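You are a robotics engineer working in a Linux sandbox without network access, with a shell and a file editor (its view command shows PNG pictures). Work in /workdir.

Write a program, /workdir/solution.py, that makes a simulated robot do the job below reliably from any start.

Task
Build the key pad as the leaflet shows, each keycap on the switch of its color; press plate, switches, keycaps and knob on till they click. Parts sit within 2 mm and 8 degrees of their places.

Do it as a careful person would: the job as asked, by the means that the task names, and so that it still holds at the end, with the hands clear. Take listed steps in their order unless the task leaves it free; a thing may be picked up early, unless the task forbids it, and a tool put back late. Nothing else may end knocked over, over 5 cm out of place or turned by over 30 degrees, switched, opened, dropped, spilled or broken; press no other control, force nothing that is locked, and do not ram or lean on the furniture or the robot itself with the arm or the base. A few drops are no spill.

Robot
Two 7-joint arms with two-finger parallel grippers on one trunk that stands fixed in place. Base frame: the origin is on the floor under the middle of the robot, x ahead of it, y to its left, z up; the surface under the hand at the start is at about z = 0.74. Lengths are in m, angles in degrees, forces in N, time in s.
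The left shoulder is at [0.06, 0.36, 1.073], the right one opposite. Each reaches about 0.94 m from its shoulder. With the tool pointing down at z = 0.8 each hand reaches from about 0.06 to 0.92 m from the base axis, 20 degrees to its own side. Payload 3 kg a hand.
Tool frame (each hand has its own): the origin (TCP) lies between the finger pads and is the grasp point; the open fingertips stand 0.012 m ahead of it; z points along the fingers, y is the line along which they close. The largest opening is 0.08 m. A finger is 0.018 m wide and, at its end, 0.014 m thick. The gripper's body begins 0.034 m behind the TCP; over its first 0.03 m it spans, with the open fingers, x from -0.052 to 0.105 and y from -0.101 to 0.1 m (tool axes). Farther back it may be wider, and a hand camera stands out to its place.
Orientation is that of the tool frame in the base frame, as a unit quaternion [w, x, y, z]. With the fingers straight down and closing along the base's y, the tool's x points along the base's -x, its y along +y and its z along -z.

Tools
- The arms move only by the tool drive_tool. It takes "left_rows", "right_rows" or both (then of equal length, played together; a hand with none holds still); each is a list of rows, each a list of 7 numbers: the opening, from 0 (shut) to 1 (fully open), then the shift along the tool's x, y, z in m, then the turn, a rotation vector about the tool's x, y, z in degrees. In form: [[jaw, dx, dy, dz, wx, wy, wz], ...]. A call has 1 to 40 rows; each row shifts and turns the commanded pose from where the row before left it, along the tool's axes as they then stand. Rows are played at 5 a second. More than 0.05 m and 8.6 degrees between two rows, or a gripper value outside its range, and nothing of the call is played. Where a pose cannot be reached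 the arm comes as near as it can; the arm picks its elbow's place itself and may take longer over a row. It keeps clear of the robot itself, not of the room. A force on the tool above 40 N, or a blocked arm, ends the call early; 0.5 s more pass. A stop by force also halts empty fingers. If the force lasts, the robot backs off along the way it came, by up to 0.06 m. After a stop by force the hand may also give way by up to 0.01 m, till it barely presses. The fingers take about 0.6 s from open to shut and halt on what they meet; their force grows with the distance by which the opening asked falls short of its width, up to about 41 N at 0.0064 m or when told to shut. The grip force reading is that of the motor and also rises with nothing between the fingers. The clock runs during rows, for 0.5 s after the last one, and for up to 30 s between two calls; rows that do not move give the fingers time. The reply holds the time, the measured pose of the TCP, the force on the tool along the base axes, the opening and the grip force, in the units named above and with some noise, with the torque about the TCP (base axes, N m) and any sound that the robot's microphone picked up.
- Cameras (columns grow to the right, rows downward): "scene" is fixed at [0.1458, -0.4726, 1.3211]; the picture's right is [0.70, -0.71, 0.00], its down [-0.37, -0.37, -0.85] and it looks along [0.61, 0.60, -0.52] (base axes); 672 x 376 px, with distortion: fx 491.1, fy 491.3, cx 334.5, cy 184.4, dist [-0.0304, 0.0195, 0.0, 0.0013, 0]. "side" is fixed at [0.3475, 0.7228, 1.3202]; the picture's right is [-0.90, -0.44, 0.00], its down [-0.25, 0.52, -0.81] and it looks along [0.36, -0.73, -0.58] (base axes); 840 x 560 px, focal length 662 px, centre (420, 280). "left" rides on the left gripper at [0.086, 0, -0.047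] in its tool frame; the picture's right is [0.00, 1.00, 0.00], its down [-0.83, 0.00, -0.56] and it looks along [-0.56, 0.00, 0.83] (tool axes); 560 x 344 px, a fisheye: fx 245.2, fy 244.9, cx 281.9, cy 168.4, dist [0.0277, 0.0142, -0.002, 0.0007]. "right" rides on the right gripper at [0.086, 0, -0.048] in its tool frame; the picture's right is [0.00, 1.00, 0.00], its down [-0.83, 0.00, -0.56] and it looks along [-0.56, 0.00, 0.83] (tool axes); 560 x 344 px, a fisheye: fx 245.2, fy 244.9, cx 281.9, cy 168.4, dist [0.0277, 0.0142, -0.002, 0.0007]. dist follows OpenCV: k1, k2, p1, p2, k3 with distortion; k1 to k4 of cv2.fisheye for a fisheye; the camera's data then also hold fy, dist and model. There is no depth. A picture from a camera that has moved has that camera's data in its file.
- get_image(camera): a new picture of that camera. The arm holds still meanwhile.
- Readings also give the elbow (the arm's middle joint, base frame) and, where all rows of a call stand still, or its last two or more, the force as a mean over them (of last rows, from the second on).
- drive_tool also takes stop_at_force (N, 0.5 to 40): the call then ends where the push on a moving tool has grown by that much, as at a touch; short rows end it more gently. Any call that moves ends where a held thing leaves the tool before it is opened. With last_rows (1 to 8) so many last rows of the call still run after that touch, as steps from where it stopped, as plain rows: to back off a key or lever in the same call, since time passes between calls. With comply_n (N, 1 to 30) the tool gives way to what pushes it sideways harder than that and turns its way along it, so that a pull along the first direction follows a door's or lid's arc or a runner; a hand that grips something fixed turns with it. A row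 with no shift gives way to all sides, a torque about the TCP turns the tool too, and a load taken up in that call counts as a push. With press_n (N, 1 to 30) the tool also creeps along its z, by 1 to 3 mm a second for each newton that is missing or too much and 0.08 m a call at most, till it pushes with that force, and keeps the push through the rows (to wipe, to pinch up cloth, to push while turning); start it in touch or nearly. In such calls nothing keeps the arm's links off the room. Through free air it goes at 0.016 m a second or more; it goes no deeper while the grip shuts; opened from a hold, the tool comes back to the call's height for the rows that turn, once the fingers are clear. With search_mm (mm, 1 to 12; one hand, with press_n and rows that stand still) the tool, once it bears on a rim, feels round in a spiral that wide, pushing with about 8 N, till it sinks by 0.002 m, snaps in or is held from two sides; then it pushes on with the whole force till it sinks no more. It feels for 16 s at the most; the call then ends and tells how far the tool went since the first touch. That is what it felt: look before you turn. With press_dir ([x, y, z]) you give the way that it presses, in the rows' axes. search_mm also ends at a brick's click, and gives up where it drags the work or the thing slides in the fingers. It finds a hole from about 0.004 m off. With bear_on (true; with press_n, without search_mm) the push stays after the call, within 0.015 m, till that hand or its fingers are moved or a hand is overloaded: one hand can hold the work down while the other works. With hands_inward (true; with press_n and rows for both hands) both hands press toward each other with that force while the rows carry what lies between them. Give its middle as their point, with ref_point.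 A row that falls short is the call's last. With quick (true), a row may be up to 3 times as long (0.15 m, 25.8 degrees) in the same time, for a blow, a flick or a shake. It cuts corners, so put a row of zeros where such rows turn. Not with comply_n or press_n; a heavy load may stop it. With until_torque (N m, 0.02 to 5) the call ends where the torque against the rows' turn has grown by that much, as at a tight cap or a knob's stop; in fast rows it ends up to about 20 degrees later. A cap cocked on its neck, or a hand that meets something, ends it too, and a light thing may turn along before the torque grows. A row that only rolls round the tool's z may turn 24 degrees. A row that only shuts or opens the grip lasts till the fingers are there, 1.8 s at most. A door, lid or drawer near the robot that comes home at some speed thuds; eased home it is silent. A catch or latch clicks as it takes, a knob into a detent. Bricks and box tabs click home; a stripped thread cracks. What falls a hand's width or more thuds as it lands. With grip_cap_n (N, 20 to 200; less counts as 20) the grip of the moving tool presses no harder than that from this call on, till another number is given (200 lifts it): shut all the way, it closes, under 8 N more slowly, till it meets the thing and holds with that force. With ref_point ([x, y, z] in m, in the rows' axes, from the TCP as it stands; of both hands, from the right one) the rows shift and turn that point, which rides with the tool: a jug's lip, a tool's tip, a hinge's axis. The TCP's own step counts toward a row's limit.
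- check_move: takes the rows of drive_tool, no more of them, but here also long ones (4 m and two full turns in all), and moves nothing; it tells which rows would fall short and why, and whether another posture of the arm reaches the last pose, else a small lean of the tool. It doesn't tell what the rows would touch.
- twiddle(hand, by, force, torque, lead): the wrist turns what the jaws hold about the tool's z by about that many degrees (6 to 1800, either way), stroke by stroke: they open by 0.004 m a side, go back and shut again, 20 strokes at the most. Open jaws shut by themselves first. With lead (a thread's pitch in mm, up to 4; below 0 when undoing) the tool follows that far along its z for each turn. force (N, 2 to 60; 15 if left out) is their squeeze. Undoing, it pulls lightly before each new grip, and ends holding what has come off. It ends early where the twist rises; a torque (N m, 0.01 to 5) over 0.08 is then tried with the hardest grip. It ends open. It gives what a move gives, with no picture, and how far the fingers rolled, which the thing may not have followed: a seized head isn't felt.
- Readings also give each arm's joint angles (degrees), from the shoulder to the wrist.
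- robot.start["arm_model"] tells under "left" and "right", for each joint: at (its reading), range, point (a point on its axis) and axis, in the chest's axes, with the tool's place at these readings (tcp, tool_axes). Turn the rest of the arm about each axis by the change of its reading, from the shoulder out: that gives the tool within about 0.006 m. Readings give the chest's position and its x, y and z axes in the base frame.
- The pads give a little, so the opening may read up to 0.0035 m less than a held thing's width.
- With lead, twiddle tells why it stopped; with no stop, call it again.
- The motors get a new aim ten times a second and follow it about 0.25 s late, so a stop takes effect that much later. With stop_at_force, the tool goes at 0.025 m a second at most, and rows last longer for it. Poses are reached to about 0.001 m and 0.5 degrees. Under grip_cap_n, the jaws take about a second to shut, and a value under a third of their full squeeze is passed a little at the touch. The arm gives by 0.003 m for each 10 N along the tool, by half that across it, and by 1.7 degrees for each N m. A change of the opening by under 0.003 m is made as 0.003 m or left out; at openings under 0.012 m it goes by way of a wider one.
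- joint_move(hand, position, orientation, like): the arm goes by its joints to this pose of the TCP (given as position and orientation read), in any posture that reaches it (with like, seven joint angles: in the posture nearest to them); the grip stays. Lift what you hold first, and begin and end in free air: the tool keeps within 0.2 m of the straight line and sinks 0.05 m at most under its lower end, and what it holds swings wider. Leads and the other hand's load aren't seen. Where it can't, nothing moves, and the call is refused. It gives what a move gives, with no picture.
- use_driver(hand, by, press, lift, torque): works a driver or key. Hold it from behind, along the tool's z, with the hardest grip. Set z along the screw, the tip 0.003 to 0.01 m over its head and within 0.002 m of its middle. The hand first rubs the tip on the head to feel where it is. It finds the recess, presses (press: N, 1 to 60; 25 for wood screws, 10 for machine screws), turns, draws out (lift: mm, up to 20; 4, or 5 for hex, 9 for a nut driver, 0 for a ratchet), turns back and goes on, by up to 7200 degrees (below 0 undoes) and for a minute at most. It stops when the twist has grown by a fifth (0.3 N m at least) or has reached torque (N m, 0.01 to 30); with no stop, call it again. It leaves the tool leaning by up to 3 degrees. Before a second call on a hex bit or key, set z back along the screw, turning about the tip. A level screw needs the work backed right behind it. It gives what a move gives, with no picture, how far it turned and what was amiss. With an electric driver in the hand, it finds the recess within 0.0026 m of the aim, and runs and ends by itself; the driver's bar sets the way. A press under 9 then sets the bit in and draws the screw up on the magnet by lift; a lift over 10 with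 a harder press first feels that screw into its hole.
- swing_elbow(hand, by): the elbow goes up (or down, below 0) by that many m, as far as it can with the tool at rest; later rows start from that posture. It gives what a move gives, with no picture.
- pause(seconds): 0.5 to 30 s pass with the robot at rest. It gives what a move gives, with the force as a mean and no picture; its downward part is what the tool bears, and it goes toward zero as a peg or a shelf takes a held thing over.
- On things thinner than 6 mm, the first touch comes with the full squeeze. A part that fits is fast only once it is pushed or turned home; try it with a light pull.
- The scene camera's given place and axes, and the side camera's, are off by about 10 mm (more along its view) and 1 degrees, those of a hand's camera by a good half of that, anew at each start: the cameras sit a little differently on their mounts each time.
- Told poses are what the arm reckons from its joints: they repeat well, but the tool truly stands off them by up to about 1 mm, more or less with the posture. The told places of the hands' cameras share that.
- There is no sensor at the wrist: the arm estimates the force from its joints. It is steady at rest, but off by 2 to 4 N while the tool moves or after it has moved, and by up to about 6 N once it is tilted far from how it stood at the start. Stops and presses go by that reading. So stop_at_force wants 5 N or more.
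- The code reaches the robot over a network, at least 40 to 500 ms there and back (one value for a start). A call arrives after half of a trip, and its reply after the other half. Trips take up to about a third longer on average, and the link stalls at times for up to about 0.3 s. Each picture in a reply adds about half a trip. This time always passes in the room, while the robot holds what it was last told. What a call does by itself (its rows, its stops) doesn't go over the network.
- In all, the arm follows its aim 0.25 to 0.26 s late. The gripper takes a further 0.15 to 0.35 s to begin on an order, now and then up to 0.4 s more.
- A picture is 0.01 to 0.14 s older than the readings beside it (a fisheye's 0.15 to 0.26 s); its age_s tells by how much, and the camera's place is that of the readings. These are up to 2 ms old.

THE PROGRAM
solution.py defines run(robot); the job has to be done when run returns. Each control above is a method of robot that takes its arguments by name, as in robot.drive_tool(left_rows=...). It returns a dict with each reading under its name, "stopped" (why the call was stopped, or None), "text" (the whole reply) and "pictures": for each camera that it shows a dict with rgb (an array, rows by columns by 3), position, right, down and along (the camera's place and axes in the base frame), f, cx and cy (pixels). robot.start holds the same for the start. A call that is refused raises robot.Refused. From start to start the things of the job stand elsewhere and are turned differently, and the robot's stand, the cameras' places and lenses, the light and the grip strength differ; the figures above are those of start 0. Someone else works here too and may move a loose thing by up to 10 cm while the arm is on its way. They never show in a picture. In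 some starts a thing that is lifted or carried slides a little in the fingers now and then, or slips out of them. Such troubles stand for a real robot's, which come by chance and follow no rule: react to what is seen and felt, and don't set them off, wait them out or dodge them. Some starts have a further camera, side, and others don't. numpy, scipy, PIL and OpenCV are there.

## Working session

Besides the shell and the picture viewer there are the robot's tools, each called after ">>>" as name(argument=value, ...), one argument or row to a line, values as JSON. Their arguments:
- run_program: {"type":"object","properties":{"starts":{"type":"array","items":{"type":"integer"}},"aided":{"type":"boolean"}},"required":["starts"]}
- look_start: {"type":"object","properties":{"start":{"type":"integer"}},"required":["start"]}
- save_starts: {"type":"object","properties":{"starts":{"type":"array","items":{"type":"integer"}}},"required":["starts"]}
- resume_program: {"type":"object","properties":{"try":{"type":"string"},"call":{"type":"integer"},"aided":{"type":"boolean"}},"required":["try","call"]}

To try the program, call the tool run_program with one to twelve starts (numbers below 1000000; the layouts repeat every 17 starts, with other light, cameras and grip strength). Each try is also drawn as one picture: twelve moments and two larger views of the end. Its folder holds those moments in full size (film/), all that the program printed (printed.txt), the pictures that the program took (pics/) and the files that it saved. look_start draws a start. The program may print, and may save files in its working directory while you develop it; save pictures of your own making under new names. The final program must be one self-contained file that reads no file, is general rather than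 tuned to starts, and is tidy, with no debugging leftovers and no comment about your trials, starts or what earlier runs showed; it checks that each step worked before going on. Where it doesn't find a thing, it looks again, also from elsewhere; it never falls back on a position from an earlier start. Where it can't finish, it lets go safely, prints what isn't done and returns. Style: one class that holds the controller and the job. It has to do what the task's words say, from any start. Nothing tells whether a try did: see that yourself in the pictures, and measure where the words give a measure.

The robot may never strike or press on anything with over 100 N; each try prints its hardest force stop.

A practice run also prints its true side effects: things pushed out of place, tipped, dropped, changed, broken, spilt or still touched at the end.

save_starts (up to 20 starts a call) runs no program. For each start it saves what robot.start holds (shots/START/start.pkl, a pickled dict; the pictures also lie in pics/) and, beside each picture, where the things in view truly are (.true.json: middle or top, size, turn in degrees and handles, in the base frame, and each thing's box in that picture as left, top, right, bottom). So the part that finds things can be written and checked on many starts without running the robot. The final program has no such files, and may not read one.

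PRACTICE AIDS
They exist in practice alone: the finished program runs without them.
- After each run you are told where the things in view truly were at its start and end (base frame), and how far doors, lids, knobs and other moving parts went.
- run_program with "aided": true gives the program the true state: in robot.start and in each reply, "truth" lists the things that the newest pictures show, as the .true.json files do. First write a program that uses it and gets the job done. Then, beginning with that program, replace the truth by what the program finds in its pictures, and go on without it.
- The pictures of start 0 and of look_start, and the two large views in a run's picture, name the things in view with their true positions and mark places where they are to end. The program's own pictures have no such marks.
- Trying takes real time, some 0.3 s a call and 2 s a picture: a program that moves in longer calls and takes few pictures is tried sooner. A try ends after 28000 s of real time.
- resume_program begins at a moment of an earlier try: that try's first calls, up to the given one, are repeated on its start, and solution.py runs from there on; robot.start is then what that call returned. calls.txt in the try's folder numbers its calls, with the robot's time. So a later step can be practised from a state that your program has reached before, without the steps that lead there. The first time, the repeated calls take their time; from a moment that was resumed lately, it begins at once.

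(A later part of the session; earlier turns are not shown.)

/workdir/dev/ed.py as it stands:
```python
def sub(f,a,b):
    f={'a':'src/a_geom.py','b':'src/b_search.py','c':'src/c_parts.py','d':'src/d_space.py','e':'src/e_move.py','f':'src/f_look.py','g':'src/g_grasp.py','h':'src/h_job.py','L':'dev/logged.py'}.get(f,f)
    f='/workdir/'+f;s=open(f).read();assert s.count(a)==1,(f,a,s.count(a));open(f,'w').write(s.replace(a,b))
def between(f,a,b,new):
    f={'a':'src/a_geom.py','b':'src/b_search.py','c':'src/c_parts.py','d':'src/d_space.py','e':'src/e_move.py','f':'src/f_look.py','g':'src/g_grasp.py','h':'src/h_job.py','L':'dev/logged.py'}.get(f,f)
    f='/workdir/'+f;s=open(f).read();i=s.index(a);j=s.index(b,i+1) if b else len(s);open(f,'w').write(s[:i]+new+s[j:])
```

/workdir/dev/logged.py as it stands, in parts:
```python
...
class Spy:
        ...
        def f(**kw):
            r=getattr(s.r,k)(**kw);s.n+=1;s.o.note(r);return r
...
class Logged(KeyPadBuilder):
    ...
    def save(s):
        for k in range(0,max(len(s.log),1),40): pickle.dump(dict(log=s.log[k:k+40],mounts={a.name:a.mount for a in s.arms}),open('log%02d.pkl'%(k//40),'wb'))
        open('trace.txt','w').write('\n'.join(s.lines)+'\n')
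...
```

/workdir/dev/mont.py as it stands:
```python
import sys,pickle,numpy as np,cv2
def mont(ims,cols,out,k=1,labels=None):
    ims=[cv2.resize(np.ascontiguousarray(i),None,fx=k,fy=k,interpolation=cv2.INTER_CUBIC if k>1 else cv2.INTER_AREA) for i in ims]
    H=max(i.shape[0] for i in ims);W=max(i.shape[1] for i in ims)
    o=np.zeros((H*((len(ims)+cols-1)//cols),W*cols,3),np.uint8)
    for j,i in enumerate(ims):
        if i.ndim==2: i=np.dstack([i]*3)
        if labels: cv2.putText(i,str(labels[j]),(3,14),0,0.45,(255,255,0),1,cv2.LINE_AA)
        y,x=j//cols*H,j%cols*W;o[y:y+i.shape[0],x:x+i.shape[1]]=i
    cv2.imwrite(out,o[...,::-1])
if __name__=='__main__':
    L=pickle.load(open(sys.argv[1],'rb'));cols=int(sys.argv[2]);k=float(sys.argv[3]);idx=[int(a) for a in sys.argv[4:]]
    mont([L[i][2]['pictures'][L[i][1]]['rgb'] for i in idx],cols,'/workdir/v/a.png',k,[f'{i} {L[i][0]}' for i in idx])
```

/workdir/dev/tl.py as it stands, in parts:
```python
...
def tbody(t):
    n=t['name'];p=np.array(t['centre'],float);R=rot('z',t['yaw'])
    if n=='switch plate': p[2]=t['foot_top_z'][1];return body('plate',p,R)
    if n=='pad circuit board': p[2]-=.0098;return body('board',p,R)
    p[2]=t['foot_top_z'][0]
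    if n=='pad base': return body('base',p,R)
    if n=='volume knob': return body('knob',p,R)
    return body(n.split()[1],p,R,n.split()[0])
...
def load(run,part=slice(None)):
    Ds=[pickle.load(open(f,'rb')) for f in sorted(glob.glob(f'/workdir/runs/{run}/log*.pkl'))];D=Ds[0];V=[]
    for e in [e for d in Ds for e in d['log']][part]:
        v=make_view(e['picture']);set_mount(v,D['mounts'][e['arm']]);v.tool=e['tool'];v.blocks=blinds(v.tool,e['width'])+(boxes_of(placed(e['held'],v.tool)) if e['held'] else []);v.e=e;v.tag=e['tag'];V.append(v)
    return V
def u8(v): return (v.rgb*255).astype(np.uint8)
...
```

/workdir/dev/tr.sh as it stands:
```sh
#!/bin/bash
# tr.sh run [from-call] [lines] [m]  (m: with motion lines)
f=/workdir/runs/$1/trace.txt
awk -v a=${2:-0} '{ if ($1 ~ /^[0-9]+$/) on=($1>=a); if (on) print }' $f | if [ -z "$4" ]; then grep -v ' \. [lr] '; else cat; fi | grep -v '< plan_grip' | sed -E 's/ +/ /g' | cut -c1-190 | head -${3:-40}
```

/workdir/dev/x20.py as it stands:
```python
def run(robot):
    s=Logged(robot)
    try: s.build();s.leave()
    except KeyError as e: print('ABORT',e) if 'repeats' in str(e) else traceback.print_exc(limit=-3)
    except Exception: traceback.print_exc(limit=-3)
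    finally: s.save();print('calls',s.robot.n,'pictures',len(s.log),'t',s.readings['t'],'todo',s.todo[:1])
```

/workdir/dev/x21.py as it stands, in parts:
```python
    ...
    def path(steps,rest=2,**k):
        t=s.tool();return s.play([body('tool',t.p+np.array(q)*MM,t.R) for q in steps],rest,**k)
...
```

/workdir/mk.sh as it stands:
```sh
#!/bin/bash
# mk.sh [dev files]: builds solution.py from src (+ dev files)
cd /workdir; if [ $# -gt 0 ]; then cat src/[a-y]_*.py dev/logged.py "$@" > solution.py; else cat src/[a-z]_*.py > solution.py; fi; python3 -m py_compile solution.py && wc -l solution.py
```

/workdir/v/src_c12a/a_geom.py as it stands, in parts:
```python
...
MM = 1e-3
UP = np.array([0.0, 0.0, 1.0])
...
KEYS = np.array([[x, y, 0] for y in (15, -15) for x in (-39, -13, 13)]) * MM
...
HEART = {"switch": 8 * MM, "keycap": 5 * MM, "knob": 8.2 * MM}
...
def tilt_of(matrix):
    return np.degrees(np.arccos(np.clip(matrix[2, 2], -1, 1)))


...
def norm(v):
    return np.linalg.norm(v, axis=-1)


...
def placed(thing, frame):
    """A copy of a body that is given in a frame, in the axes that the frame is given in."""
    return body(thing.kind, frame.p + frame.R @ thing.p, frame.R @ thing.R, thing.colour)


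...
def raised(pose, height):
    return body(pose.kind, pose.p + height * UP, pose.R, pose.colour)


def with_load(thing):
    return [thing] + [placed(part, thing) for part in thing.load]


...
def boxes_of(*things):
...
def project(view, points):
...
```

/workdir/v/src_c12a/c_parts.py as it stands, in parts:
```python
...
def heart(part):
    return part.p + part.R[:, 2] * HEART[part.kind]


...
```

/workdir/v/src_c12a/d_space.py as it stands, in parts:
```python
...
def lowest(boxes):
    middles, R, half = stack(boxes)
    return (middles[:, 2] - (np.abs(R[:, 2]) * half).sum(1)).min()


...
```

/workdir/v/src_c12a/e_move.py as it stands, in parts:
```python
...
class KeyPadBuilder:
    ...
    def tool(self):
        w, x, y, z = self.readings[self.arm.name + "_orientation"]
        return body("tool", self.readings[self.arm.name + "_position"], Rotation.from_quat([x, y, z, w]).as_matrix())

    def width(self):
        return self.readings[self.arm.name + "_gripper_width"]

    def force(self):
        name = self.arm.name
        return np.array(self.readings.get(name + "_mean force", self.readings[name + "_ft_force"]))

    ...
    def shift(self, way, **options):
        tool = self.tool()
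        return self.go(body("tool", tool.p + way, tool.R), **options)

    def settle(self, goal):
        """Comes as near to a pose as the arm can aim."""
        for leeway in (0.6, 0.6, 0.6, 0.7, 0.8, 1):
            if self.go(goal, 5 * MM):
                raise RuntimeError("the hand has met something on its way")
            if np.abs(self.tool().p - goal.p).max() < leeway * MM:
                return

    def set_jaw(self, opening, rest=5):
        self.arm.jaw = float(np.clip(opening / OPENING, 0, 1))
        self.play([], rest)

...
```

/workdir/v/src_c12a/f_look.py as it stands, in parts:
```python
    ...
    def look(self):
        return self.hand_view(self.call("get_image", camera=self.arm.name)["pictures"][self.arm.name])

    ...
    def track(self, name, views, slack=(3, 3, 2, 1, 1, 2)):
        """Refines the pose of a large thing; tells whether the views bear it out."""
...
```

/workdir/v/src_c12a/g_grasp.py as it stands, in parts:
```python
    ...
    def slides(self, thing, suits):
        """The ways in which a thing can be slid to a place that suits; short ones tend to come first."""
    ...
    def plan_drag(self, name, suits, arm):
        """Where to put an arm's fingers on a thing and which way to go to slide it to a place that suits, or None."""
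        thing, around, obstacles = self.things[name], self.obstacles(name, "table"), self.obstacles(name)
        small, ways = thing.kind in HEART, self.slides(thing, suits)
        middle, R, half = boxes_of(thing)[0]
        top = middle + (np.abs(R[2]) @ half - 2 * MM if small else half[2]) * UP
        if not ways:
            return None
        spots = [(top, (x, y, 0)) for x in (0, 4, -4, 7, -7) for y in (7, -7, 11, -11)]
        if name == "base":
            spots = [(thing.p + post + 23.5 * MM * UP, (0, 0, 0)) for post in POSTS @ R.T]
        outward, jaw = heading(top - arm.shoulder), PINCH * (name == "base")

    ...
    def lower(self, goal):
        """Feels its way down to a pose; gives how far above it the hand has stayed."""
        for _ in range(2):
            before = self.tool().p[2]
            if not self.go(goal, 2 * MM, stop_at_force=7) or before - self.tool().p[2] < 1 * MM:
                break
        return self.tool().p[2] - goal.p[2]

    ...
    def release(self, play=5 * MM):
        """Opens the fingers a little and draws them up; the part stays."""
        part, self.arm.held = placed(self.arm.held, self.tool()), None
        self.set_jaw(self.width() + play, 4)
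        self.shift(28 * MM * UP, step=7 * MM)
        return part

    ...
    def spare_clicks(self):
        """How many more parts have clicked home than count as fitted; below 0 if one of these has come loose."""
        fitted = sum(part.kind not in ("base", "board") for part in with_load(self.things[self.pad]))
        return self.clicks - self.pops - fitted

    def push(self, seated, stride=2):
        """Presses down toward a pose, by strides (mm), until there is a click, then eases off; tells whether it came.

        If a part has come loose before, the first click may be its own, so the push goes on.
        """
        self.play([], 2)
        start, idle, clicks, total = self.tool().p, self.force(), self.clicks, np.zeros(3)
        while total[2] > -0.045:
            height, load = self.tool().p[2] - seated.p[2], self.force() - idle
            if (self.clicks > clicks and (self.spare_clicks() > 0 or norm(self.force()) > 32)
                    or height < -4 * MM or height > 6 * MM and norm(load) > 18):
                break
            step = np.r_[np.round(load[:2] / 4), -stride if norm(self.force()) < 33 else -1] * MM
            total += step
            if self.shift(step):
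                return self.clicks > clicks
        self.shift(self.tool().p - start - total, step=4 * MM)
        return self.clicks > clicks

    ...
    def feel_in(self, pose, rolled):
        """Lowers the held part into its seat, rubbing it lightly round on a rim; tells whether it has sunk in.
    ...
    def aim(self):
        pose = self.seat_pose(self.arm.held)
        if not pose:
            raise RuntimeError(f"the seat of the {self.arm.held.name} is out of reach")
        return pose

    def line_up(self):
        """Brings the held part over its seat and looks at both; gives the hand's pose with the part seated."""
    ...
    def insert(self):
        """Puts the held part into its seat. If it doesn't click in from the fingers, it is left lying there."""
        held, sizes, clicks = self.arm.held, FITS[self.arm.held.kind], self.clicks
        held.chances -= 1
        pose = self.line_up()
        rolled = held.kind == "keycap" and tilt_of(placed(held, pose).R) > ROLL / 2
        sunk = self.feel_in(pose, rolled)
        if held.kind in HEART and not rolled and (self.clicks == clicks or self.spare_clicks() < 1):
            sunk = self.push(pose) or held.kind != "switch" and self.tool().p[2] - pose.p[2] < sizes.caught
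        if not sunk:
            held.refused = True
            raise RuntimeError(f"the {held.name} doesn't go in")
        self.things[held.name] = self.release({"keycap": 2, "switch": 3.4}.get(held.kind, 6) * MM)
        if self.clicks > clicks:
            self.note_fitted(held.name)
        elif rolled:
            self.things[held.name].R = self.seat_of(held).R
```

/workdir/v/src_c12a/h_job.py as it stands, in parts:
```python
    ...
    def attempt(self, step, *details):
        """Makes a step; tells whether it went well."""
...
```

```bash
cd /workdir && dev/tr.sh 061_start11 862 20 m | cut -c1-150 | tail -16; cat > dev/t_roll.py <<'EOF'
from tl import *
ims=[]
for run in sys.argv[1:]:
    V=load(run,slice(-30,None))
    k=max(i for i,v in enumerate(V) if v.e['held'] and v.e['held'].name=='orange keycap' and v.tag=='line_up');v=V[k]
    T=v.e['truth'];t=T['orange keycap'];pl=tbody(T['switch plate']);sw=np.array(T['orange switch']['centre']) if 'orange switch' in T else 0
    h=placed(v.e['held'],v.tool);print(run,'tool tilt %.1f'%(180-tilt_of(v.tool.R)),'true tilt',t['tilt'],'size',t['size'],'centre-pred (pad axes)',(np.array(t['centre'])-heart(h))@pl.R*1e3,'foot',t['foot_top_z'], 'pred low %.4f'%lowest(boxes_of(h)))
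    u=project(v,heart(h)).astype(int);ims.append(cv2.resize(u8(v)[max(u[1]-90,0):u[1]+60,u[0]-75:u[0]+75],(375,375),interpolation=cv2.INTER_CUBIC))
from PIL import Image
Image.fromarray(np.vstack([np.hstack(ims[:3]),np.hstack(ims[3:])])).save('/workdir/v/f.png')
EOF
cd dev; python3 t_roll.py 061_start{11,23,13,19,25,27}
```

```text
 863 146 1762 . r 6 [ 722.2 -117.1 793.5] F [-0.3 -0. -1.1] w16.9 
 864 146 1763 . r 1 [ 720.8 -117.3 793.2] F [ 0.2 0.2 -1. ] w16.9 
 865 146 1764 . r 1 [ 721.7 -116.2 794.3] F [-0.3 -0.6 -2.1] w16.9 
 866 146 1766 . r 6 [ 721.5 -116.8 788.3] F [-0.8 -0.4 -0.1] w16.9 stopped in row 7 (right hand): the force on the tool changed
 867 146 1770 . r 11 [ 721.6 -116.7 788.1] F [-1.5 -0.5 1.6] w16.9 
 868 146 1771 . r 3 [ 721.6 -116.7 788.1] F [-4.1 -1.8 8.5] w16.9 stopped in row 5 (right hand): the force on the tool changed
 869 146 1776 . r 19 [ 721.8 -116.7 788.1] F [-0.9 -1. 0.4] w16.9 
 870 146 1777 . r 3 [ 721.8 -116.7 788.1] F [-0.7 -0.6 -0.4] w16.9 stopped in row 4 (right hand): the force on the tool changed
 870 146 1777 < feel_in True (0.0s)
 871 146 1779 . r 0 [ 722. -116.5 789.1] F [-1.6 -0.4 0.5] w19.6 
 872 146 1781 . r 5 [ 722.6 -116.2 815.3] F [ 1.2 1.1 -2.3] w18.9 
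 872 146 1781 > take [orange keycap]
 872 146 1781 > inspect [orange keycap, 20.15]
 873 146 1786 . r 16 [ 781.1 -143.1 859. ] F [-1. 1. -2.1] w35.9 
 874 146 1787 . r 2 [ 780.7 -143.7 830.1] F [-0.3 0.9 -2.2] w35.9 
 876 147 1789 . r 4 [728.4 -72. 830.1] F [ 1. 0.4 -1.4] w35.9 Traceback (most recent call last):
  File "/workdir/dev/t_roll.py", line 6, in <module>
    T=v.e['truth'];t=T['orange keycap'];pl=tbody(T['switch plate']);sw=np.array(T['orange switch']['centre']) if 'orange switch' in T else 0
                                                 ~^^^^^^^^^^^^^^^^
KeyError: 'switch plate'
```

View /workdir/v/f.png

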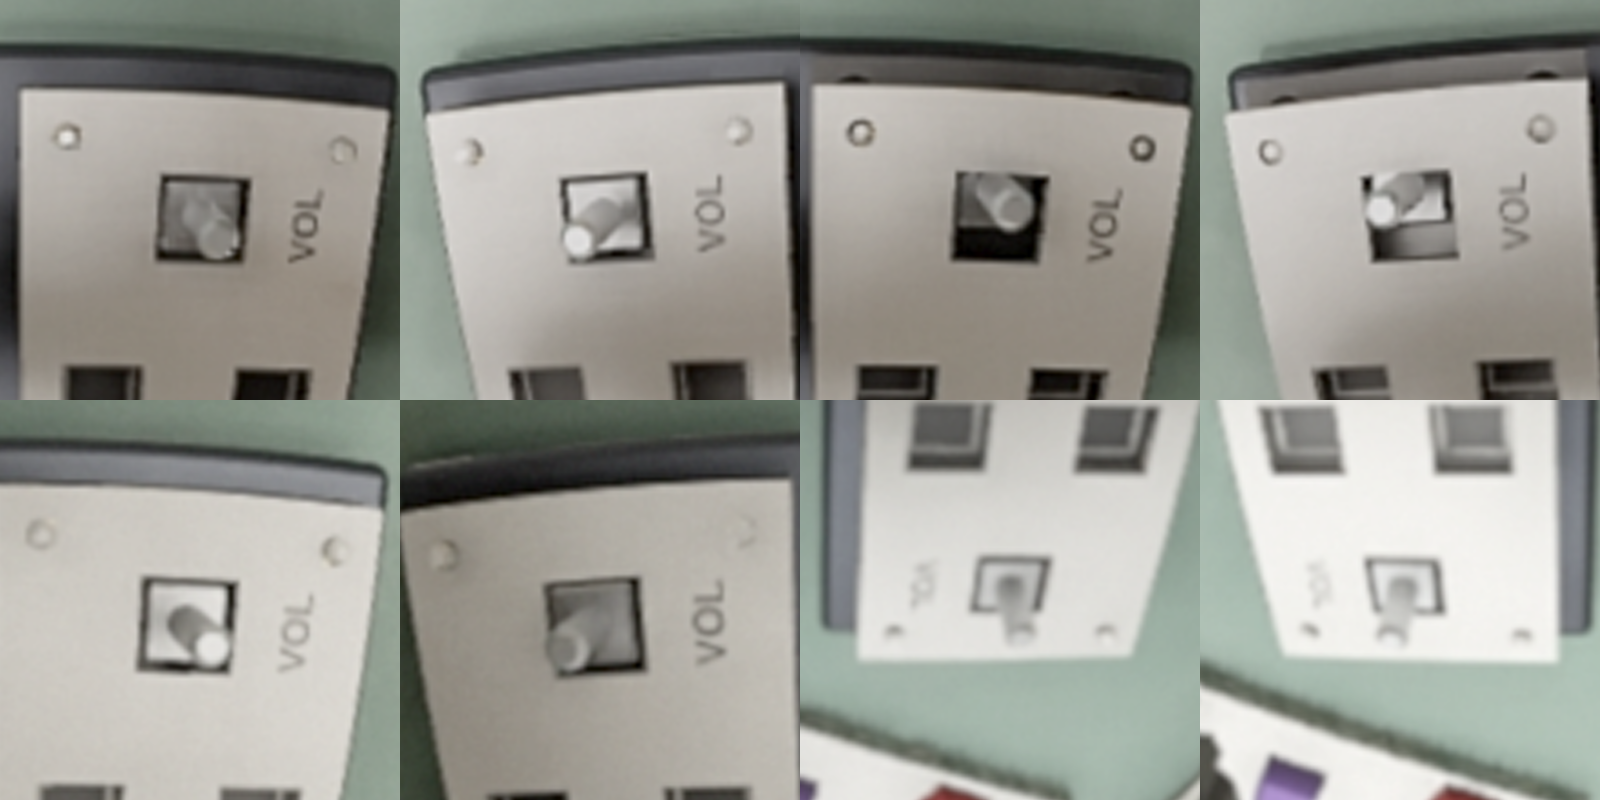

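```bash
cd /workdir/dev && sed -i "s/T\['switch plate'\]/T['plate']/" t_roll.py && python3 t_roll.py 061_start{11,23,13,19,25,27}
```

```text
061_start11 tool tilt 15.0 true tilt 15 size [0.018, 0.018, 0.01] centre-pred (pad axes) [ 0.058 -0.255 -1.006] foot [0.803, 0.818] pred low 0.8038
061_start23 tool tilt 15.2 true tilt 15 size [0.018, 0.018, 0.01] centre-pred (pad axes) [-0.351  0.425  0.379] foot [0.803, 0.817] pred low 0.8024
061_start13 tool tilt 14.7 true tilt 15 size [0.018, 0.018, 0.01] centre-pred (pad axes) [-0.531  0.344  0.194] foot [0.803, 0.817] pred low 0.8027
061_start19 tool tilt 15.0 true tilt 15 size [0.018, 0.018, 0.01] centre-pred (pad axes) [-1.145  0.056 -0.801] foot [0.804, 0.818] pred low 0.8046
061_start25 tool tilt 15.1 true tilt 15 size [0.018, 0.018, 0.01] centre-pred (pad axes) [-0.099 -0.485 -0.122] foot [0.803, 0.817] pred low 0.8029
061_start27 tool tilt 15.1 true tilt 15 size [0.018, 0.018, 0.01] centre-pred (pad axes) [ 1.036  0.12  -0.807] foot [0.803, 0.817] pred low 0.8036
```

```bash
cd /workdir && cat > dev/x45.py <<'EOF'
def script(s):
    s.cap=200;s.pops=0;s.clicks=sum(p.kind not in('base','board') for p in with_load(s.things['plate']));name=s.arm.held.name
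    def tell(tag):
        s.look();T=s.truth;pl=tbody(T['plate']);t=T[name];seat=pl.p+pl.R@KEYS[4]
        print(tag,'cap',((np.array(t['centre'])-seat)@pl.R*1e3).round(1),'t',t['tilt'],'pad',(pl.p*1e3).round(1),'tool',((s.tool().p-seat)@pl.R*1e3).round(1),'%.1f'%(180-tilt_of(s.tool().R)),'F',s.force().round(1),'w%.1f'%(s.width()*1e3))
    play=s.play
    def told(poses,rest,**k):
        r=play(poses,rest,**k)
        if len(poses)>1 or not poses: tell('%d%s'%(len(poses),'S'*r))
        return r
    pose=s.aim();s.play=told
    s.feel_in(pose,True);w=s.width();s.arm.held=None
    s.set_jaw(w+2*MM,4);s.play([],4);s.shift(28*MM*UP,step=7*MM)
EOF
python3 dev/mkres.py 061_start23 c870 dev/x45.py
```

```text
1984 solution.py
call 870 t 1803.2 line_up
```

>>> resume_program(
  try="061_start23",
  call=870,
  aided=true,
)

```text
start 23: the program ran to its end; ended at 1825 s after 20 calls; force stops 0; side effects: none; picture: runs/062_start23/film.png
truly, at the start (base frame, m): pad base middle [0.71, -0.095, 0.754], turned -74.0 degrees; pad circuit board middle [0.661, -0.295, 0.768], turned 135.0 degrees; switch plate middle [0.757, -0.317, 0.757], turned 97.0 degrees; red switch middle [0.665, 0.157, 0.752], turned 84.0 degrees; yellow switch middle [0.802, 0.131, 0.752], turned 150.0 degrees; blue switch middle [0.826, 0.012, 0.749], turned -63.0 degrees; green switch middle [0.688, 0.024, 0.752], turned 85.0 degrees; orange switch middle [0.74, 0.056, 0.752], turned -145.0 degrees; purple switch middle [0.8, 0.17, 0.752], turned -104.0 degrees; red keycap middle [0.629, 0.146, 0.749], turned -79.0 degrees; yellow keycap middle [0.629, 0.023, 0.749], turned -56.0 degrees; blue keycap middle [0.624, 0.077, 0.749], turned 148.0 degrees; green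 keycap middle [0.759, 0.167, 0.749], turned -66.0 degrees; orange keycap middle [0.686, 0.125, 0.749], turned 90.0 degrees; purple keycap middle [0.749, 0.115, 0.749], turned -89.0 degrees; volume knob middle [0.71, 0.163, 0.752], turned 90.0 degrees
truly, at the end (base frame, m): pad base middle [0.709, -0.096, 0.754], turned -74.0 degrees; pad circuit board middle [0.709, -0.097, 0.77], turned 106.0 degrees; switch plate middle [0.709, -0.096, 0.763], turned 106.0 degrees; red switch middle [0.705, -0.138, 0.768], turned 106.0 degrees; yellow switch middle [0.698, -0.113, 0.768], turned -165.0 degrees; blue switch middle [0.691, -0.088, 0.768], turned 16.0 degrees; green switch middle [0.734, -0.13, 0.768], turned 105.0 degrees; orange switch middle [0.727, -0.105, 0.768], turned -75.0 degrees; purple switch middle [0.72, -0.08, 0.768], turned -74.0 degrees; red keycap middle [0.705, -0.138, 0.776], turned -74.0 degrees; yellow keycap middle [0.698, -0.113, 0.776], turned 15.0 degrees; blue keycap middle [0.691, -0.088, 0.776], turned -164.0 degrees; green keycap middle [0.734, -0.13, 0.776], turned -165.0 degrees; orange keycap middle [0.718, -0.108, 0.775], turned 106.0 degrees; purple keycap middle [0.72, -0.08, 0.776], turned -164.0 degrees; volume knob middle [0.712, 0.164, 0.752], turned 90.0 degrees
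6 cap [ 1.6  0.6 19. ] t 15 pad [709. -97. 765.] tool [ 2.2 -2.3 28.1] 15.2 F [-1.   1.  -0.3] w17.0
5S cap [ 0.3 -0.1 14. ] t 15 pad [709. -97. 765.] tool [ 1.  -3.  23.5] 15.2 F [-1.   0.1  1.3] w17.0
11 cap [-0.6  0.2 14. ] t 15 pad [709. -96. 765.] tool [-0.  -2.8 23.4] 15.0 F [-0.7  0.6  3.7] w17.0
3S cap [-0.6  0.2 14. ] t 15 pad [709. -96. 765.] tool [-0.  -2.8 23.4] 15.2 F [-1.6  0.5  2.3] w17.0
19 cap [-0.6  0.2 14. ] t 15 pad [709. -96. 765.] tool [ 0.  -3.  23.3] 15.0 F [-3.7  0.9  2.2] w17.0
3S cap [-0.6  0.2 14. ] t 15 pad [709. -96. 765.] tool [ 0.  -3.  23.3] 15.2 F [-4.6 -0.4  1. ] w17.0
0 cap [-0.3  8.4 10. ] t 39 pad [709. -96. 765.] tool [ 0.2 -3.3 24.4] 15.1 F [-4.1  0.   2.5] w19.4
0 cap [-0.3  8.4 10. ] t 39 pad [709. -96. 765.] tool [ 0.2 -3.2 24.3] 15.1 F [-4.2 -0.3  3.6] w19.4
5 cap [-1.   9.7 10. ] t 47 pad [709. -96. 765.] tool [ 0.1 -3.2 50.4] 15.1 F [-0.2  1.1 -0.1] w19.0
calls 20 todo ['orange keycap', 'knob']
```

```bash
cd /workdir/dev && cat > t_last.py <<'EOF'
from tl import *
from PIL import Image
V=load(sys.argv[1]);ims=[]
for k in map(int,sys.argv[2:]):
    v=V[k];u=project(v,v.tool.p+v.tool.R[:,2]*.012).astype(int);ims.append(cv2.resize(u8(v)[max(u[1]-55,0):u[1]+45,u[0]-70:u[0]+70],(560,400),interpolation=cv2.INTER_CUBIC))
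Image.fromarray(np.hstack(ims)).save('/workdir/v/f.png')
EOF
python3 t_last.py 062_start23 -4 -3 -1
```

```text
(no output)
```

View /workdir/v/f.png

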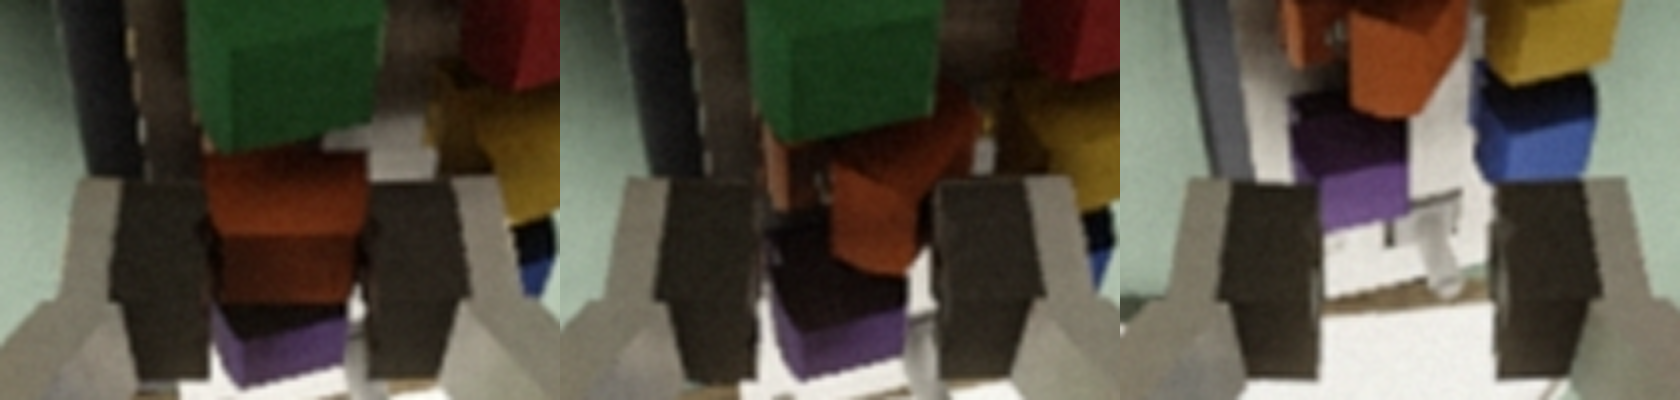

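```bash
cd /workdir && cat > dev/x45.py <<'EOF'
def script(s):
    s.cap=200;s.pops=0;s.clicks=sum(p.kind not in('base','board') for p in with_load(s.things['plate']));name=s.arm.held.name
    def tell(tag):
        s.look();T=s.truth;pl=tbody(T['plate']);t=T[name];seat=pl.p+pl.R@KEYS[4]
        print(tag,'cap',((np.array(t['centre'])-seat)@pl.R*1e3).round(1),'t',t['tilt'],'tool',((s.tool().p-seat)@pl.R*1e3).round(1),'F',s.force().round(),'w%.1f'%(s.width()*1e3),s.spare_clicks(),s.pops)
    play=s.play
    def told(poses,rest,**k):
        r=play(poses,rest,**k);tell('%d%s'%(len(poses),'S'*r))
        return r
    pose=s.aim();s.settle(raised(pose,9*MM));s.lower(pose);s.play=told
    s.push(pose);w=s.width();s.arm.held=None
    s.set_jaw(w+2*MM,4);s.shift(28*MM*UP,step=7*MM)
EOF
python3 dev/mkres.py 061_start23 c870 dev/x45.py
```

```text
1983 solution.py
call 870 t 1803.2 line_up
```

>>> resume_program(
  try="061_start23",
  call=870,
  aided=true,
)

```text
start 23: the program ran to its end; ended at 1833 s after 35 calls; force stops 0; side effects: none; picture: runs/063_start23/film.png
truly, at the start (base frame, m): pad base middle [0.71, -0.095, 0.754], turned -74.0 degrees; pad circuit board middle [0.661, -0.295, 0.768], turned 135.0 degrees; switch plate middle [0.757, -0.317, 0.757], turned 97.0 degrees; red switch middle [0.665, 0.157, 0.752], turned 84.0 degrees; yellow switch middle [0.802, 0.131, 0.752], turned 150.0 degrees; blue switch middle [0.826, 0.012, 0.749], turned -63.0 degrees; green switch middle [0.688, 0.024, 0.752], turned 85.0 degrees; orange switch middle [0.74, 0.056, 0.752], turned -145.0 degrees; purple switch middle [0.8, 0.17, 0.752], turned -104.0 degrees; red keycap middle [0.629, 0.146, 0.749], turned -79.0 degrees;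 yellow keycap middle [0.629, 0.023, 0.749], turned -56.0 degrees; blue keycap middle [0.624, 0.077, 0.749], turned 148.0 degrees; green keycap middle [0.759, 0.167, 0.749], turned -66.0 degrees; orange keycap middle [0.686, 0.125, 0.749], turned 90.0 degrees; purple keycap middle [0.749, 0.115, 0.749], turned -89.0 degrees; volume knob middle [0.71, 0.163, 0.752], turned 90.0 degrees
truly, at the end (base frame, m): pad base middle [0.707, -0.097, 0.754], turned -74.0 degrees; pad circuit board middle [0.707, -0.097, 0.77], turned 106.0 degrees; switch plate middle [0.707, -0.097, 0.763], turned 106.0 degrees; red switch middle [0.703, -0.138, 0.768], turned 106.0 degrees; yellow switch middle [0.696, -0.113, 0.769], turned -164.0 degrees; blue switch middle [0.689, -0.088, 0.768], turned 16.0 degrees; green switch middle [0.732, -0.13, 0.768], turned 105.0 degrees; orange switch middle [0.725, -0.105, 0.768], turned -75.0 degrees; purple switch middle [0.718, -0.08, 0.768], turned -74.0 degrees; red keycap middle [0.703, -0.138, 0.776], turned -74.0 degrees; yellow keycap middle [0.696, -0.113, 0.778], turned 16.0 degrees; blue keycap middle [0.689, -0.088, 0.776], turned -164.0 degrees; green keycap middle [0.732, -0.13, 0.776], turned -165.0 degrees; orange keycap middle [0.725, -0.105, 0.776], turned 106.0 degrees; purple keycap middle [0.718, -0.08, 0.776], turned -164.0 degrees; volume knob middle [0.712, 0.164, 0.752], turned 90.0 degrees
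0 cap [ 0.3 -0.1 14. ] t 15 tool [ 1.2 -3.  23.5] F [-2. -0.  1.] w17.0 0 0
1 cap [ 0.3 -0.1 14. ] t 15 tool [ 1.1 -3.1 23.2] F [-3. -1.  4.] w17.0 0 0
1 cap [ 0.1 -1.1 14. ] t 15 tool [ 0.9 -3.5 22.7] F [-5. -1.  7.] w17.0 0 0
1 cap [-0.9 -0.8 13. ] t 15 tool [ 0.3 -3.2 21.8] F [-4. -2.  9.] w17.0 0 0
1 cap [-0.9 -0.8 13. ] t 15 tool [ 0.3 -3.3 21.7] F [-6. -2. 13.] w17.0 0 0
1 cap [-0.9 -0.8 13. ] t 15 tool [ 0.3 -3.2 21.7] F [-3. -1. 13.] w17.0 0 0
1 cap [-0.9 -0.8 12. ] t 14 tool [ 0.3 -3.2 21.5] F [-5. -2. 17.] w17.0 0 0
1 cap [-0.9 -0.8 12. ] t 12 tool [ 0.2 -3.  21. ] F [-4. -2. 20.] w17.0 0 0
1 cap [ 0.1 -1.1 12. ] t 11 tool [ 0.2 -3.1 20.6] F [-5. -3. 23.] w17.0 0 0
1 cap [-0.9 -0.8 12. ] t 10 tool [ 0.2 -3.  20.5] F [-3. -1. 24.] w17.0 0 0
1 cap [-0.9 -0.8 12. ] t 9 tool [ 0.2 -3.2 20.2] F [-4. -2. 28.] w17.0 0 0
1 cap [-0.6  0.2 11. ] t 3 tool [ 0.2 -3.  18.9] F [-7. -3. 31.] w17.0 1 0
5 cap [-0.6  0.2 11. ] t 4 tool [ 0.2 -3.  18.8] F [-4. -2.  2.] w17.0 1 0
0 cap [ 0.3 -0.1 11. ] t 0 tool [ 1.3 -4.2 19.6] F [-4. -1.  3.] w19.4 0 1
5 cap [ 0.3 -0.1 11. ] t 0 tool [ 1.  -5.4 46.1] F [-2.  0. -1.] w18.7 0 1
calls 35 todo ['orange keycap', 'knob']
```

```bash
cd /workdir && cat > v/e1.py <<'EOF'
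import sys;sys.path.insert(0,'dev')
from ed import *
sub('g','def push(self, seated, stride=2):','def push(self, seated, stride=2, most=np.inf):')
sub('g','''"""Presses down toward a pose, by strides (mm), until there is a click, then eases off; tells whether it came.
''','''"""Presses down toward a pose by strides (mm), up to a click or a force, then eases off; tells whether it clicked.
''')
sub('g','''                    or height < -4 * MM or height > 6 * MM and norm(load) > 18):''','''                    or height < -4 * MM or norm(load) > min(most, 18 if height > 6 * MM else most)):''')
sub('g','''        if held.kind in HEART and not rolled and (self.clicks == clicks or self.spare_clicks() < 1):
''','''        if rolled:
            # This centres the keycap on its stem. Any deeper, the finger would be wedged against the next keycap.
            self.push(pose, most=11)
        elif held.kind in HEART and (self.clicks == clicks or self.spare_clicks() < 1):
''')
EOF
python3 v/e1.py; cat > dev/x45.py <<'EOF'
def script(s):
    s.cap=500;s.pops=0;s.clicks=sum(p.kind not in('base','board') for p in with_load(s.things['plate']));name=s.arm.held.name;held=s.arm.held
    def tell():
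        s.look();T=s.truth;pl=tbody(T['plate']);t=T[name];seat=pl.p+pl.R@KEYS[4]
        return '%s t%d tool %s w%.1f|'%(((np.array(t['centre'])-seat)@pl.R*1e3).round(1),t['tilt'],((s.tool().p-seat)@pl.R*1e3).round(1)[1:],s.width()*1e3)
    def trial(out,side):
        pose=s.line_up();R=s.things['plate'].R;pose.p=pose.p+(side*R[:,0]-out*R[:,1])*MM
        s.feel_in(pose,True);a=tell();s.push(pose,most=11);b=tell();s.arm.held=None
        s.set_jaw(s.width()+2*MM,4);s.shift(28*MM*UP,step=7*MM);c=tell();print(out,side,a,b,c,s.spare_clicks(),s.pops)
        if s.truth[name]['tilt']>10 or s.spare_clicks(): raise KeyError('fell')
        s.track('plate',[s.arm.view]);s.arm.held=held;pose=s.aim();s.arm.held=None
        s.settle(raised(pose,.012));s.lower(raised(pose,2.2*MM));s.set_jaw(13.5*MM,6);s.arm.held=held;s.shift(24*MM*UP,step=6*MM);s.set_jaw(0,3)
    for out,side in [(0,0),(1,0),(0,0),(2,0),(0,1.5),(.5,0),(-1,0),(0,-1.5),(3,0),(-2,0)]:
        if not s.attempt(trial,out,side): break
EOF
python3 dev/mkres.py 061_start23 c870 dev/x45.py
```

```text
1988 solution.py
call 870 t 1803.2 line_up
```

>>> resume_program(
  try="061_start23",
  call=870,
  aided=true,
)

```text
start 23: the program ran to its end; ended at 2218 s after 264 calls; force stops 0; side effects: pad key orange is still touched; picture: runs/064_start23/film.png
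truly, at the start (base frame, m): pad base middle [0.71, -0.095, 0.754], turned -74.0 degrees; pad circuit board middle [0.661, -0.295, 0.768], turned 135.0 degrees; switch plate middle [0.757, -0.317, 0.757], turned 97.0 degrees; red switch middle [0.665, 0.157, 0.752], turned 84.0 degrees; yellow switch middle [0.802, 0.131, 0.752], turned 150.0 degrees; blue switch middle [0.826, 0.012, 0.749], turned -63.0 degrees; green switch middle [0.688, 0.024, 0.752], turned 85.0 degrees; orange switch middle [0.74, 0.056, 0.752], turned -145.0 degrees; purple switch middle [0.8, 0.17, 0.752], turned -104.0 degrees; red keycap middle [0.629, 0.146, 0.749], turned -79.0 degrees; yellow keycap middle [0.629, 0.023, 0.749], turned -56.0 degrees; blue keycap middle [0.624, 0.077, 0.749], turned 148.0 degrees; green keycap middle [0.759, 0.167, 0.749], turned -66.0 degrees; orange keycap middle [0.686, 0.125, 0.749], turned 90.0 degrees; purple keycap middle [0.749, 0.115, 0.749], turned -89.0 degrees; volume knob middle [0.71, 0.163, 0.752], turned 90.0 degrees
truly, at the end (base frame, m): pad base middle [0.712, -0.102, 0.754], turned -75.0 degrees; pad circuit board middle [0.712, -0.102, 0.77], turned 105.0 degrees; switch plate middle [0.712, -0.102, 0.763], turned 105.0 degrees; red switch middle [0.708, -0.143, 0.768], turned 106.0 degrees; yellow switch middle [0.701, -0.118, 0.768], turned -165.0 degrees; blue switch middle [0.694, -0.093, 0.768], turned 15.0 degrees; green switch middle [0.737, -0.135, 0.768], turned 105.0 degrees; orange switch middle [0.73, -0.11, 0.768], turned -75.0 degrees; purple switch middle [0.723, -0.085, 0.768], turned -75.0 degrees; red keycap middle [0.708, -0.143, 0.776], turned -75.0 degrees; yellow keycap middle [0.701, -0.118, 0.776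], turned 15.0 degrees; blue keycap middle [0.694, -0.093, 0.776], turned -165.0 degrees; green keycap middle [0.737, -0.135, 0.776], turned -165.0 degrees; orange keycap middle [0.73, -0.11, 0.8], turned 105.0 degrees; purple keycap middle [0.723, -0.085, 0.776], turned -165.0 degrees; volume knob middle [0.712, 0.164, 0.752], turned 90.0 degrees
28 0 0 [-0.9 -0.8 13. ] t15 tool [-3.6 22.4] w17.0| [-0.9 -0.8 13. ] t15 tool [-3.6 21.6] w17.0| [-0.6  0.2 13. ] t0 tool [-3.2 47.5] w19.0| 0 0
54 1 0 [ 0.3 -0.1 13. ] t1 tool [-3.8 21.9] w17.0| [-0.6  0.2 13. ] t1 tool [-3.6 21.9] w17.0| [-0.4 -0.1 13. ] t0 tool [-4.8 48.1] w19.0| 0 0
81 0 0 [ 0.4 -1.3 13. ] t2 tool [-4.4 21.8] w17.0| [-0.4 -0.1 13. ] t2 tool [-3.2 21.8] w17.0| [ 0.9  0.6 13. ] t0 tool [-3.6 48.9] w19.0| 0 0
108 2 0 [-0.6  0.2 13. ] t1 tool [-2.9 22.2] w17.0| [-0.6  0.2 13. ] t0 tool [-3.  22.2] w17.0| [-0.4 -0.1 13. ] t0 tool [-3.4 48.7] w18.7| 0 0
135 0 1.5 [ 0.3 -0.1 13. ] t0 tool [-3.6 22.3] w17.0| [ 0.3 -0.1 13. ] t0 tool [-3.6 22.4] w17.0| [ 0.3 -0.1 13. ] t0 tool [-3.6 50.1] w20.1| 0 0
163 0.5 0 [ 0.3 -0.1 13. ] t0 tool [-3.4 22.2] w17.0| [ 0.3 -0.1 13. ] t0 tool [-3.5 22.3] w17.0| [ 0.3 -0.1 13. ] t0 tool [-3.  47.8] w19.0| 0 0
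188 -1 0 [ 0.6 -0.3 13. ] t1 tool [-3.4 22.3] w17.0| [ 0.6 -0.3 13. ] t1 tool [-3.5 22.2] w17.0| [ 0.6 -0.3 13. ] t0 tool [-3.8 49.7] w19.0| 0 0
214 0 -1.5 [-0.4 -0.1 13. ] t0 tool [-3.5 22. ] w17.0| [-0.4 -0.1 13. ] t0 tool [-3.4 22. ] w17.0| [ 0.6 -0.3 13. ] t0 tool [-4.9 48.3] w19.0| 0 0
238 3 0 [ 0.1  0.1 13. ] t0 tool [-3.3 22.9] w17.0| [ 0.1  0.1 13. ] t1 tool [-3.2 22.2] w17.0| [ 0.3 -0.1 13. ] t0 tool [-4.8 49.7] w19.0| 0 0
264 -2 0 [ 0.3 -0.1 13. ] t1 tool [-3.7 21.6] w17.0| [ 0.3 -0.1 13. ] t1 tool [-3.8 21.6] w17.0| [ 0.6 -0.3 13. ] t0 tool [-4.6 48.2] w19.0| 0 0
calls 264 todo ['orange keycap', 'knob']
```

```bash
cd /workdir && cat > v/e1.py <<'EOF'
import sys;sys.path.insert(0,'dev')
from ed import *
sub('g','''        small, ways = thing.kind in HEART, self.slides(thing, suits)
''','''        small = thing.kind in HEART
        # If there is no other way, a small part is rolled over what is low enough.
        ways = self.slides(thing, suits) or small and self.slides(raised(thing, 11 * MM), suits)
''')
EOF
python3 v/e1.py; cat > dev/x45.py <<'EOF'
def script(s):
    s.cap=170;s.pops=0;s.clicks=sum(p.kind not in('base','board') for p in with_load(s.things['plate']));name=s.arm.held.name;held=s.arm.held
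    pose=s.aim();s.feel_in(pose,True);s.things[name]=s.release(2*MM)
    while name in s.todo and s.spent[name]<12:
        s.spent[name]+=1;s.attempt(s.advance,name);t=s.truth[name];pl=tbody(s.truth['plate'])
        print(s.robot.n,s.tag,((np.array(t['centre'])-pl.p-pl.R@KEYS[4])@pl.R*1e3).round(1),t['tilt'])
EOF
python3 dev/mkres.py 061_start23 c870 dev/x45.py
```

```text
1982 solution.py
call 870 t 1803.2 line_up
```

>>> resume_program(
  try="061_start23",
  call=870,
  aided=true,
)

```text
start 23: the program ran to its end; ended at 1850 s after 26 calls; force stops 0; side effects: none; picture: runs/065_start23/film.png
truly, at the start (base frame, m): pad base middle [0.71, -0.095, 0.754], turned -74.0 degrees; pad circuit board middle [0.661, -0.295, 0.768], turned 135.0 degrees; switch plate middle [0.757, -0.317, 0.757], turned 97.0 degrees; red switch middle [0.665, 0.157, 0.752], turned 84.0 degrees; yellow switch middle [0.802, 0.131, 0.752], turned 150.0 degrees; blue switch middle [0.826, 0.012, 0.749], turned -63.0 degrees; green switch middle [0.688, 0.024, 0.752], turned 85.0 degrees; orange switch middle [0.74, 0.056, 0.752], turned -145.0 degrees; purple switch middle [0.8, 0.17, 0.752], turned -104.0 degrees; red keycap middle [0.629, 0.146, 0.749], turned -79.0 degrees; yellow keycap middle [0.629, 0.023, 0.749], turned -56.0 degrees; blue keycap middle [0.624, 0.077, 0.749], turned 148.0 degrees; green keycap middle [0.759, 0.167, 0.749], turned -66.0 degrees; orange keycap middle [0.686, 0.125, 0.749], turned 90.0 degrees; purple keycap middle [0.749, 0.115, 0.749], turned -89.0 degrees; volume knob middle [0.71, 0.163, 0.752], turned 90.0 degrees
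truly, at the end (base frame, m): pad base middle [0.709, -0.096, 0.754], turned -74.0 degrees; pad circuit board middle [0.709, -0.097, 0.77], turned 106.0 degrees; switch plate middle [0.709, -0.096, 0.763], turned 106.0 degrees; red switch middle [0.705, -0.138, 0.768], turned 106.0 degrees; yellow switch middle [0.698, -0.113, 0.768], turned -165.0 degrees; blue switch middle [0.691, -0.088, 0.768], turned 16.0 degrees; green switch middle [0.734, -0.13, 0.768], turned 105.0 degrees; orange switch middle [0.727, -0.105, 0.768], turned -75.0 degrees; purple switch middle [0.72, -0.08, 0.768], turned -74.0 degrees; red keycap middle [0.705, -0.138, 0.776], turned -74.0 degrees; yellow keycap middle [0.698, -0.113, 0.776], turned 15.0 degrees; blue keycap middle [0.691, -0.088, 0.776], turned -164.0 degrees; green keycap middle [0.734, -0.13, 0.776], turned -165.0 degrees; orange keycap middle [0.727, -0.105, 0.776], turned 106.0 degrees; purple keycap middle [0.72, -0.08, 0.776], turned -164.0 degrees; volume knob middle [0.712, 0.164, 0.752], turned 90.0 degrees
26 push [-0.6  0.2 11. ] 0
calls 26 todo ['knob']
```

```bash
cd /workdir && sed -i 's/pose=s.aim();s.feel_in(pose,True);/pose=s.aim();pose.p=pose.p+4*MM*s.things["plate"].R[:,1];s.settle(raised(pose,.01));s.lower(pose);/' dev/x45.py && python3 dev/mkres.py 061_start23 c870 dev/x45.py
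```

```text
1982 solution.py
call 870 t 1803.2 line_up
```

>>> resume_program(
  try="061_start23",
  call=870,
  aided=true,
)

```text
start 23: the program ran to its end; ended at 2089 s after 120 calls; force stops 0; side effects: none; picture: runs/066_start23/film.png
truly, at the start (base frame, m): pad base middle [0.71, -0.095, 0.754], turned -74.0 degrees; pad circuit board middle [0.661, -0.295, 0.768], turned 135.0 degrees; switch plate middle [0.757, -0.317, 0.757], turned 97.0 degrees; red switch middle [0.665, 0.157, 0.752], turned 84.0 degrees; yellow switch middle [0.802, 0.131, 0.752], turned 150.0 degrees; blue switch middle [0.826, 0.012, 0.749], turned -63.0 degrees; green switch middle [0.688, 0.024, 0.752], turned 85.0 degrees; orange switch middle [0.74, 0.056, 0.752], turned -145.0 degrees; purple switch middle [0.8, 0.17, 0.752], turned -104.0 degrees; red keycap middle [0.629, 0.146, 0.749], turned -79.0 degrees; yellow keycap middle [0.629, 0.023, 0.749], turned -56.0 degrees; blue keycap middle [0.624, 0.077, 0.749], turned 148.0 degrees; green keycap middle [0.759, 0.167, 0.749], turned -66.0 degrees; orange keycap middle [0.686, 0.125, 0.749], turned 90.0 degrees; purple keycap middle [0.749, 0.115, 0.749], turned -89.0 degrees; volume knob middle [0.71, 0.163, 0.752], turned 90.0 degrees
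truly, at the end (base frame, m): pad base middle [0.71, -0.096, 0.754], turned -74.0 degrees; pad circuit board middle [0.709, -0.096, 0.77], turned 106.0 degrees; switch plate middle [0.71, -0.096, 0.763], turned 106.0 degrees; red switch middle [0.706, -0.138, 0.768], turned 106.0 degrees; yellow switch middle [0.699, -0.113, 0.768], turned -164.0 degrees; blue switch middle [0.692, -0.088, 0.768], turned 16.0 degrees; green switch middle [0.735, -0.13, 0.768], turned 106.0 degrees; orange switch middle [0.728, -0.105, 0.768], turned -74.0 degrees; purple switch middle [0.72, -0.08, 0.768], turned -74.0 degrees; red keycap middle [0.706, -0.138, 0.776], turned -74.0 degrees; yellow keycap middle [0.699, -0.113, 0.776], turned 16.0 degrees; blue keycap middle [0.692, -0.088, 0.776], turned -164.0 degrees; green keycap middle [0.735, -0.13, 0.776], turned -164.0 degrees; orange keycap middle [0.728, -0.105, 0.776], turned -164.0 degrees; purple keycap middle [0.72, -0.08, 0.776], turned -164.0 degrees; volume knob middle [0.712, 0.164, 0.752], turned 90.0 degrees
11 inspect [ 1.5 11.   9. ] 39
23 drag [ 9.   4.7 10. ] 51
32 inspect [ 9.   4.7 10. ] 51
42 drag [ 56.8 -53.7 -17. ] 106
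60 pick [ 57.  -52.8   8. ] 106
65 set_down [-320.1  188.5  -20. ] 0
83 pick [-320.1  188.5    3. ] 0
101 push [-0.3  1.1 13. ] 0
120 push [-0.6  0.2 11. ] 0
calls 120 todo ['knob']
```

```bash
cd /workdir; ./mk.sh dev/x20.py
```

```text
1963 solution.py
```

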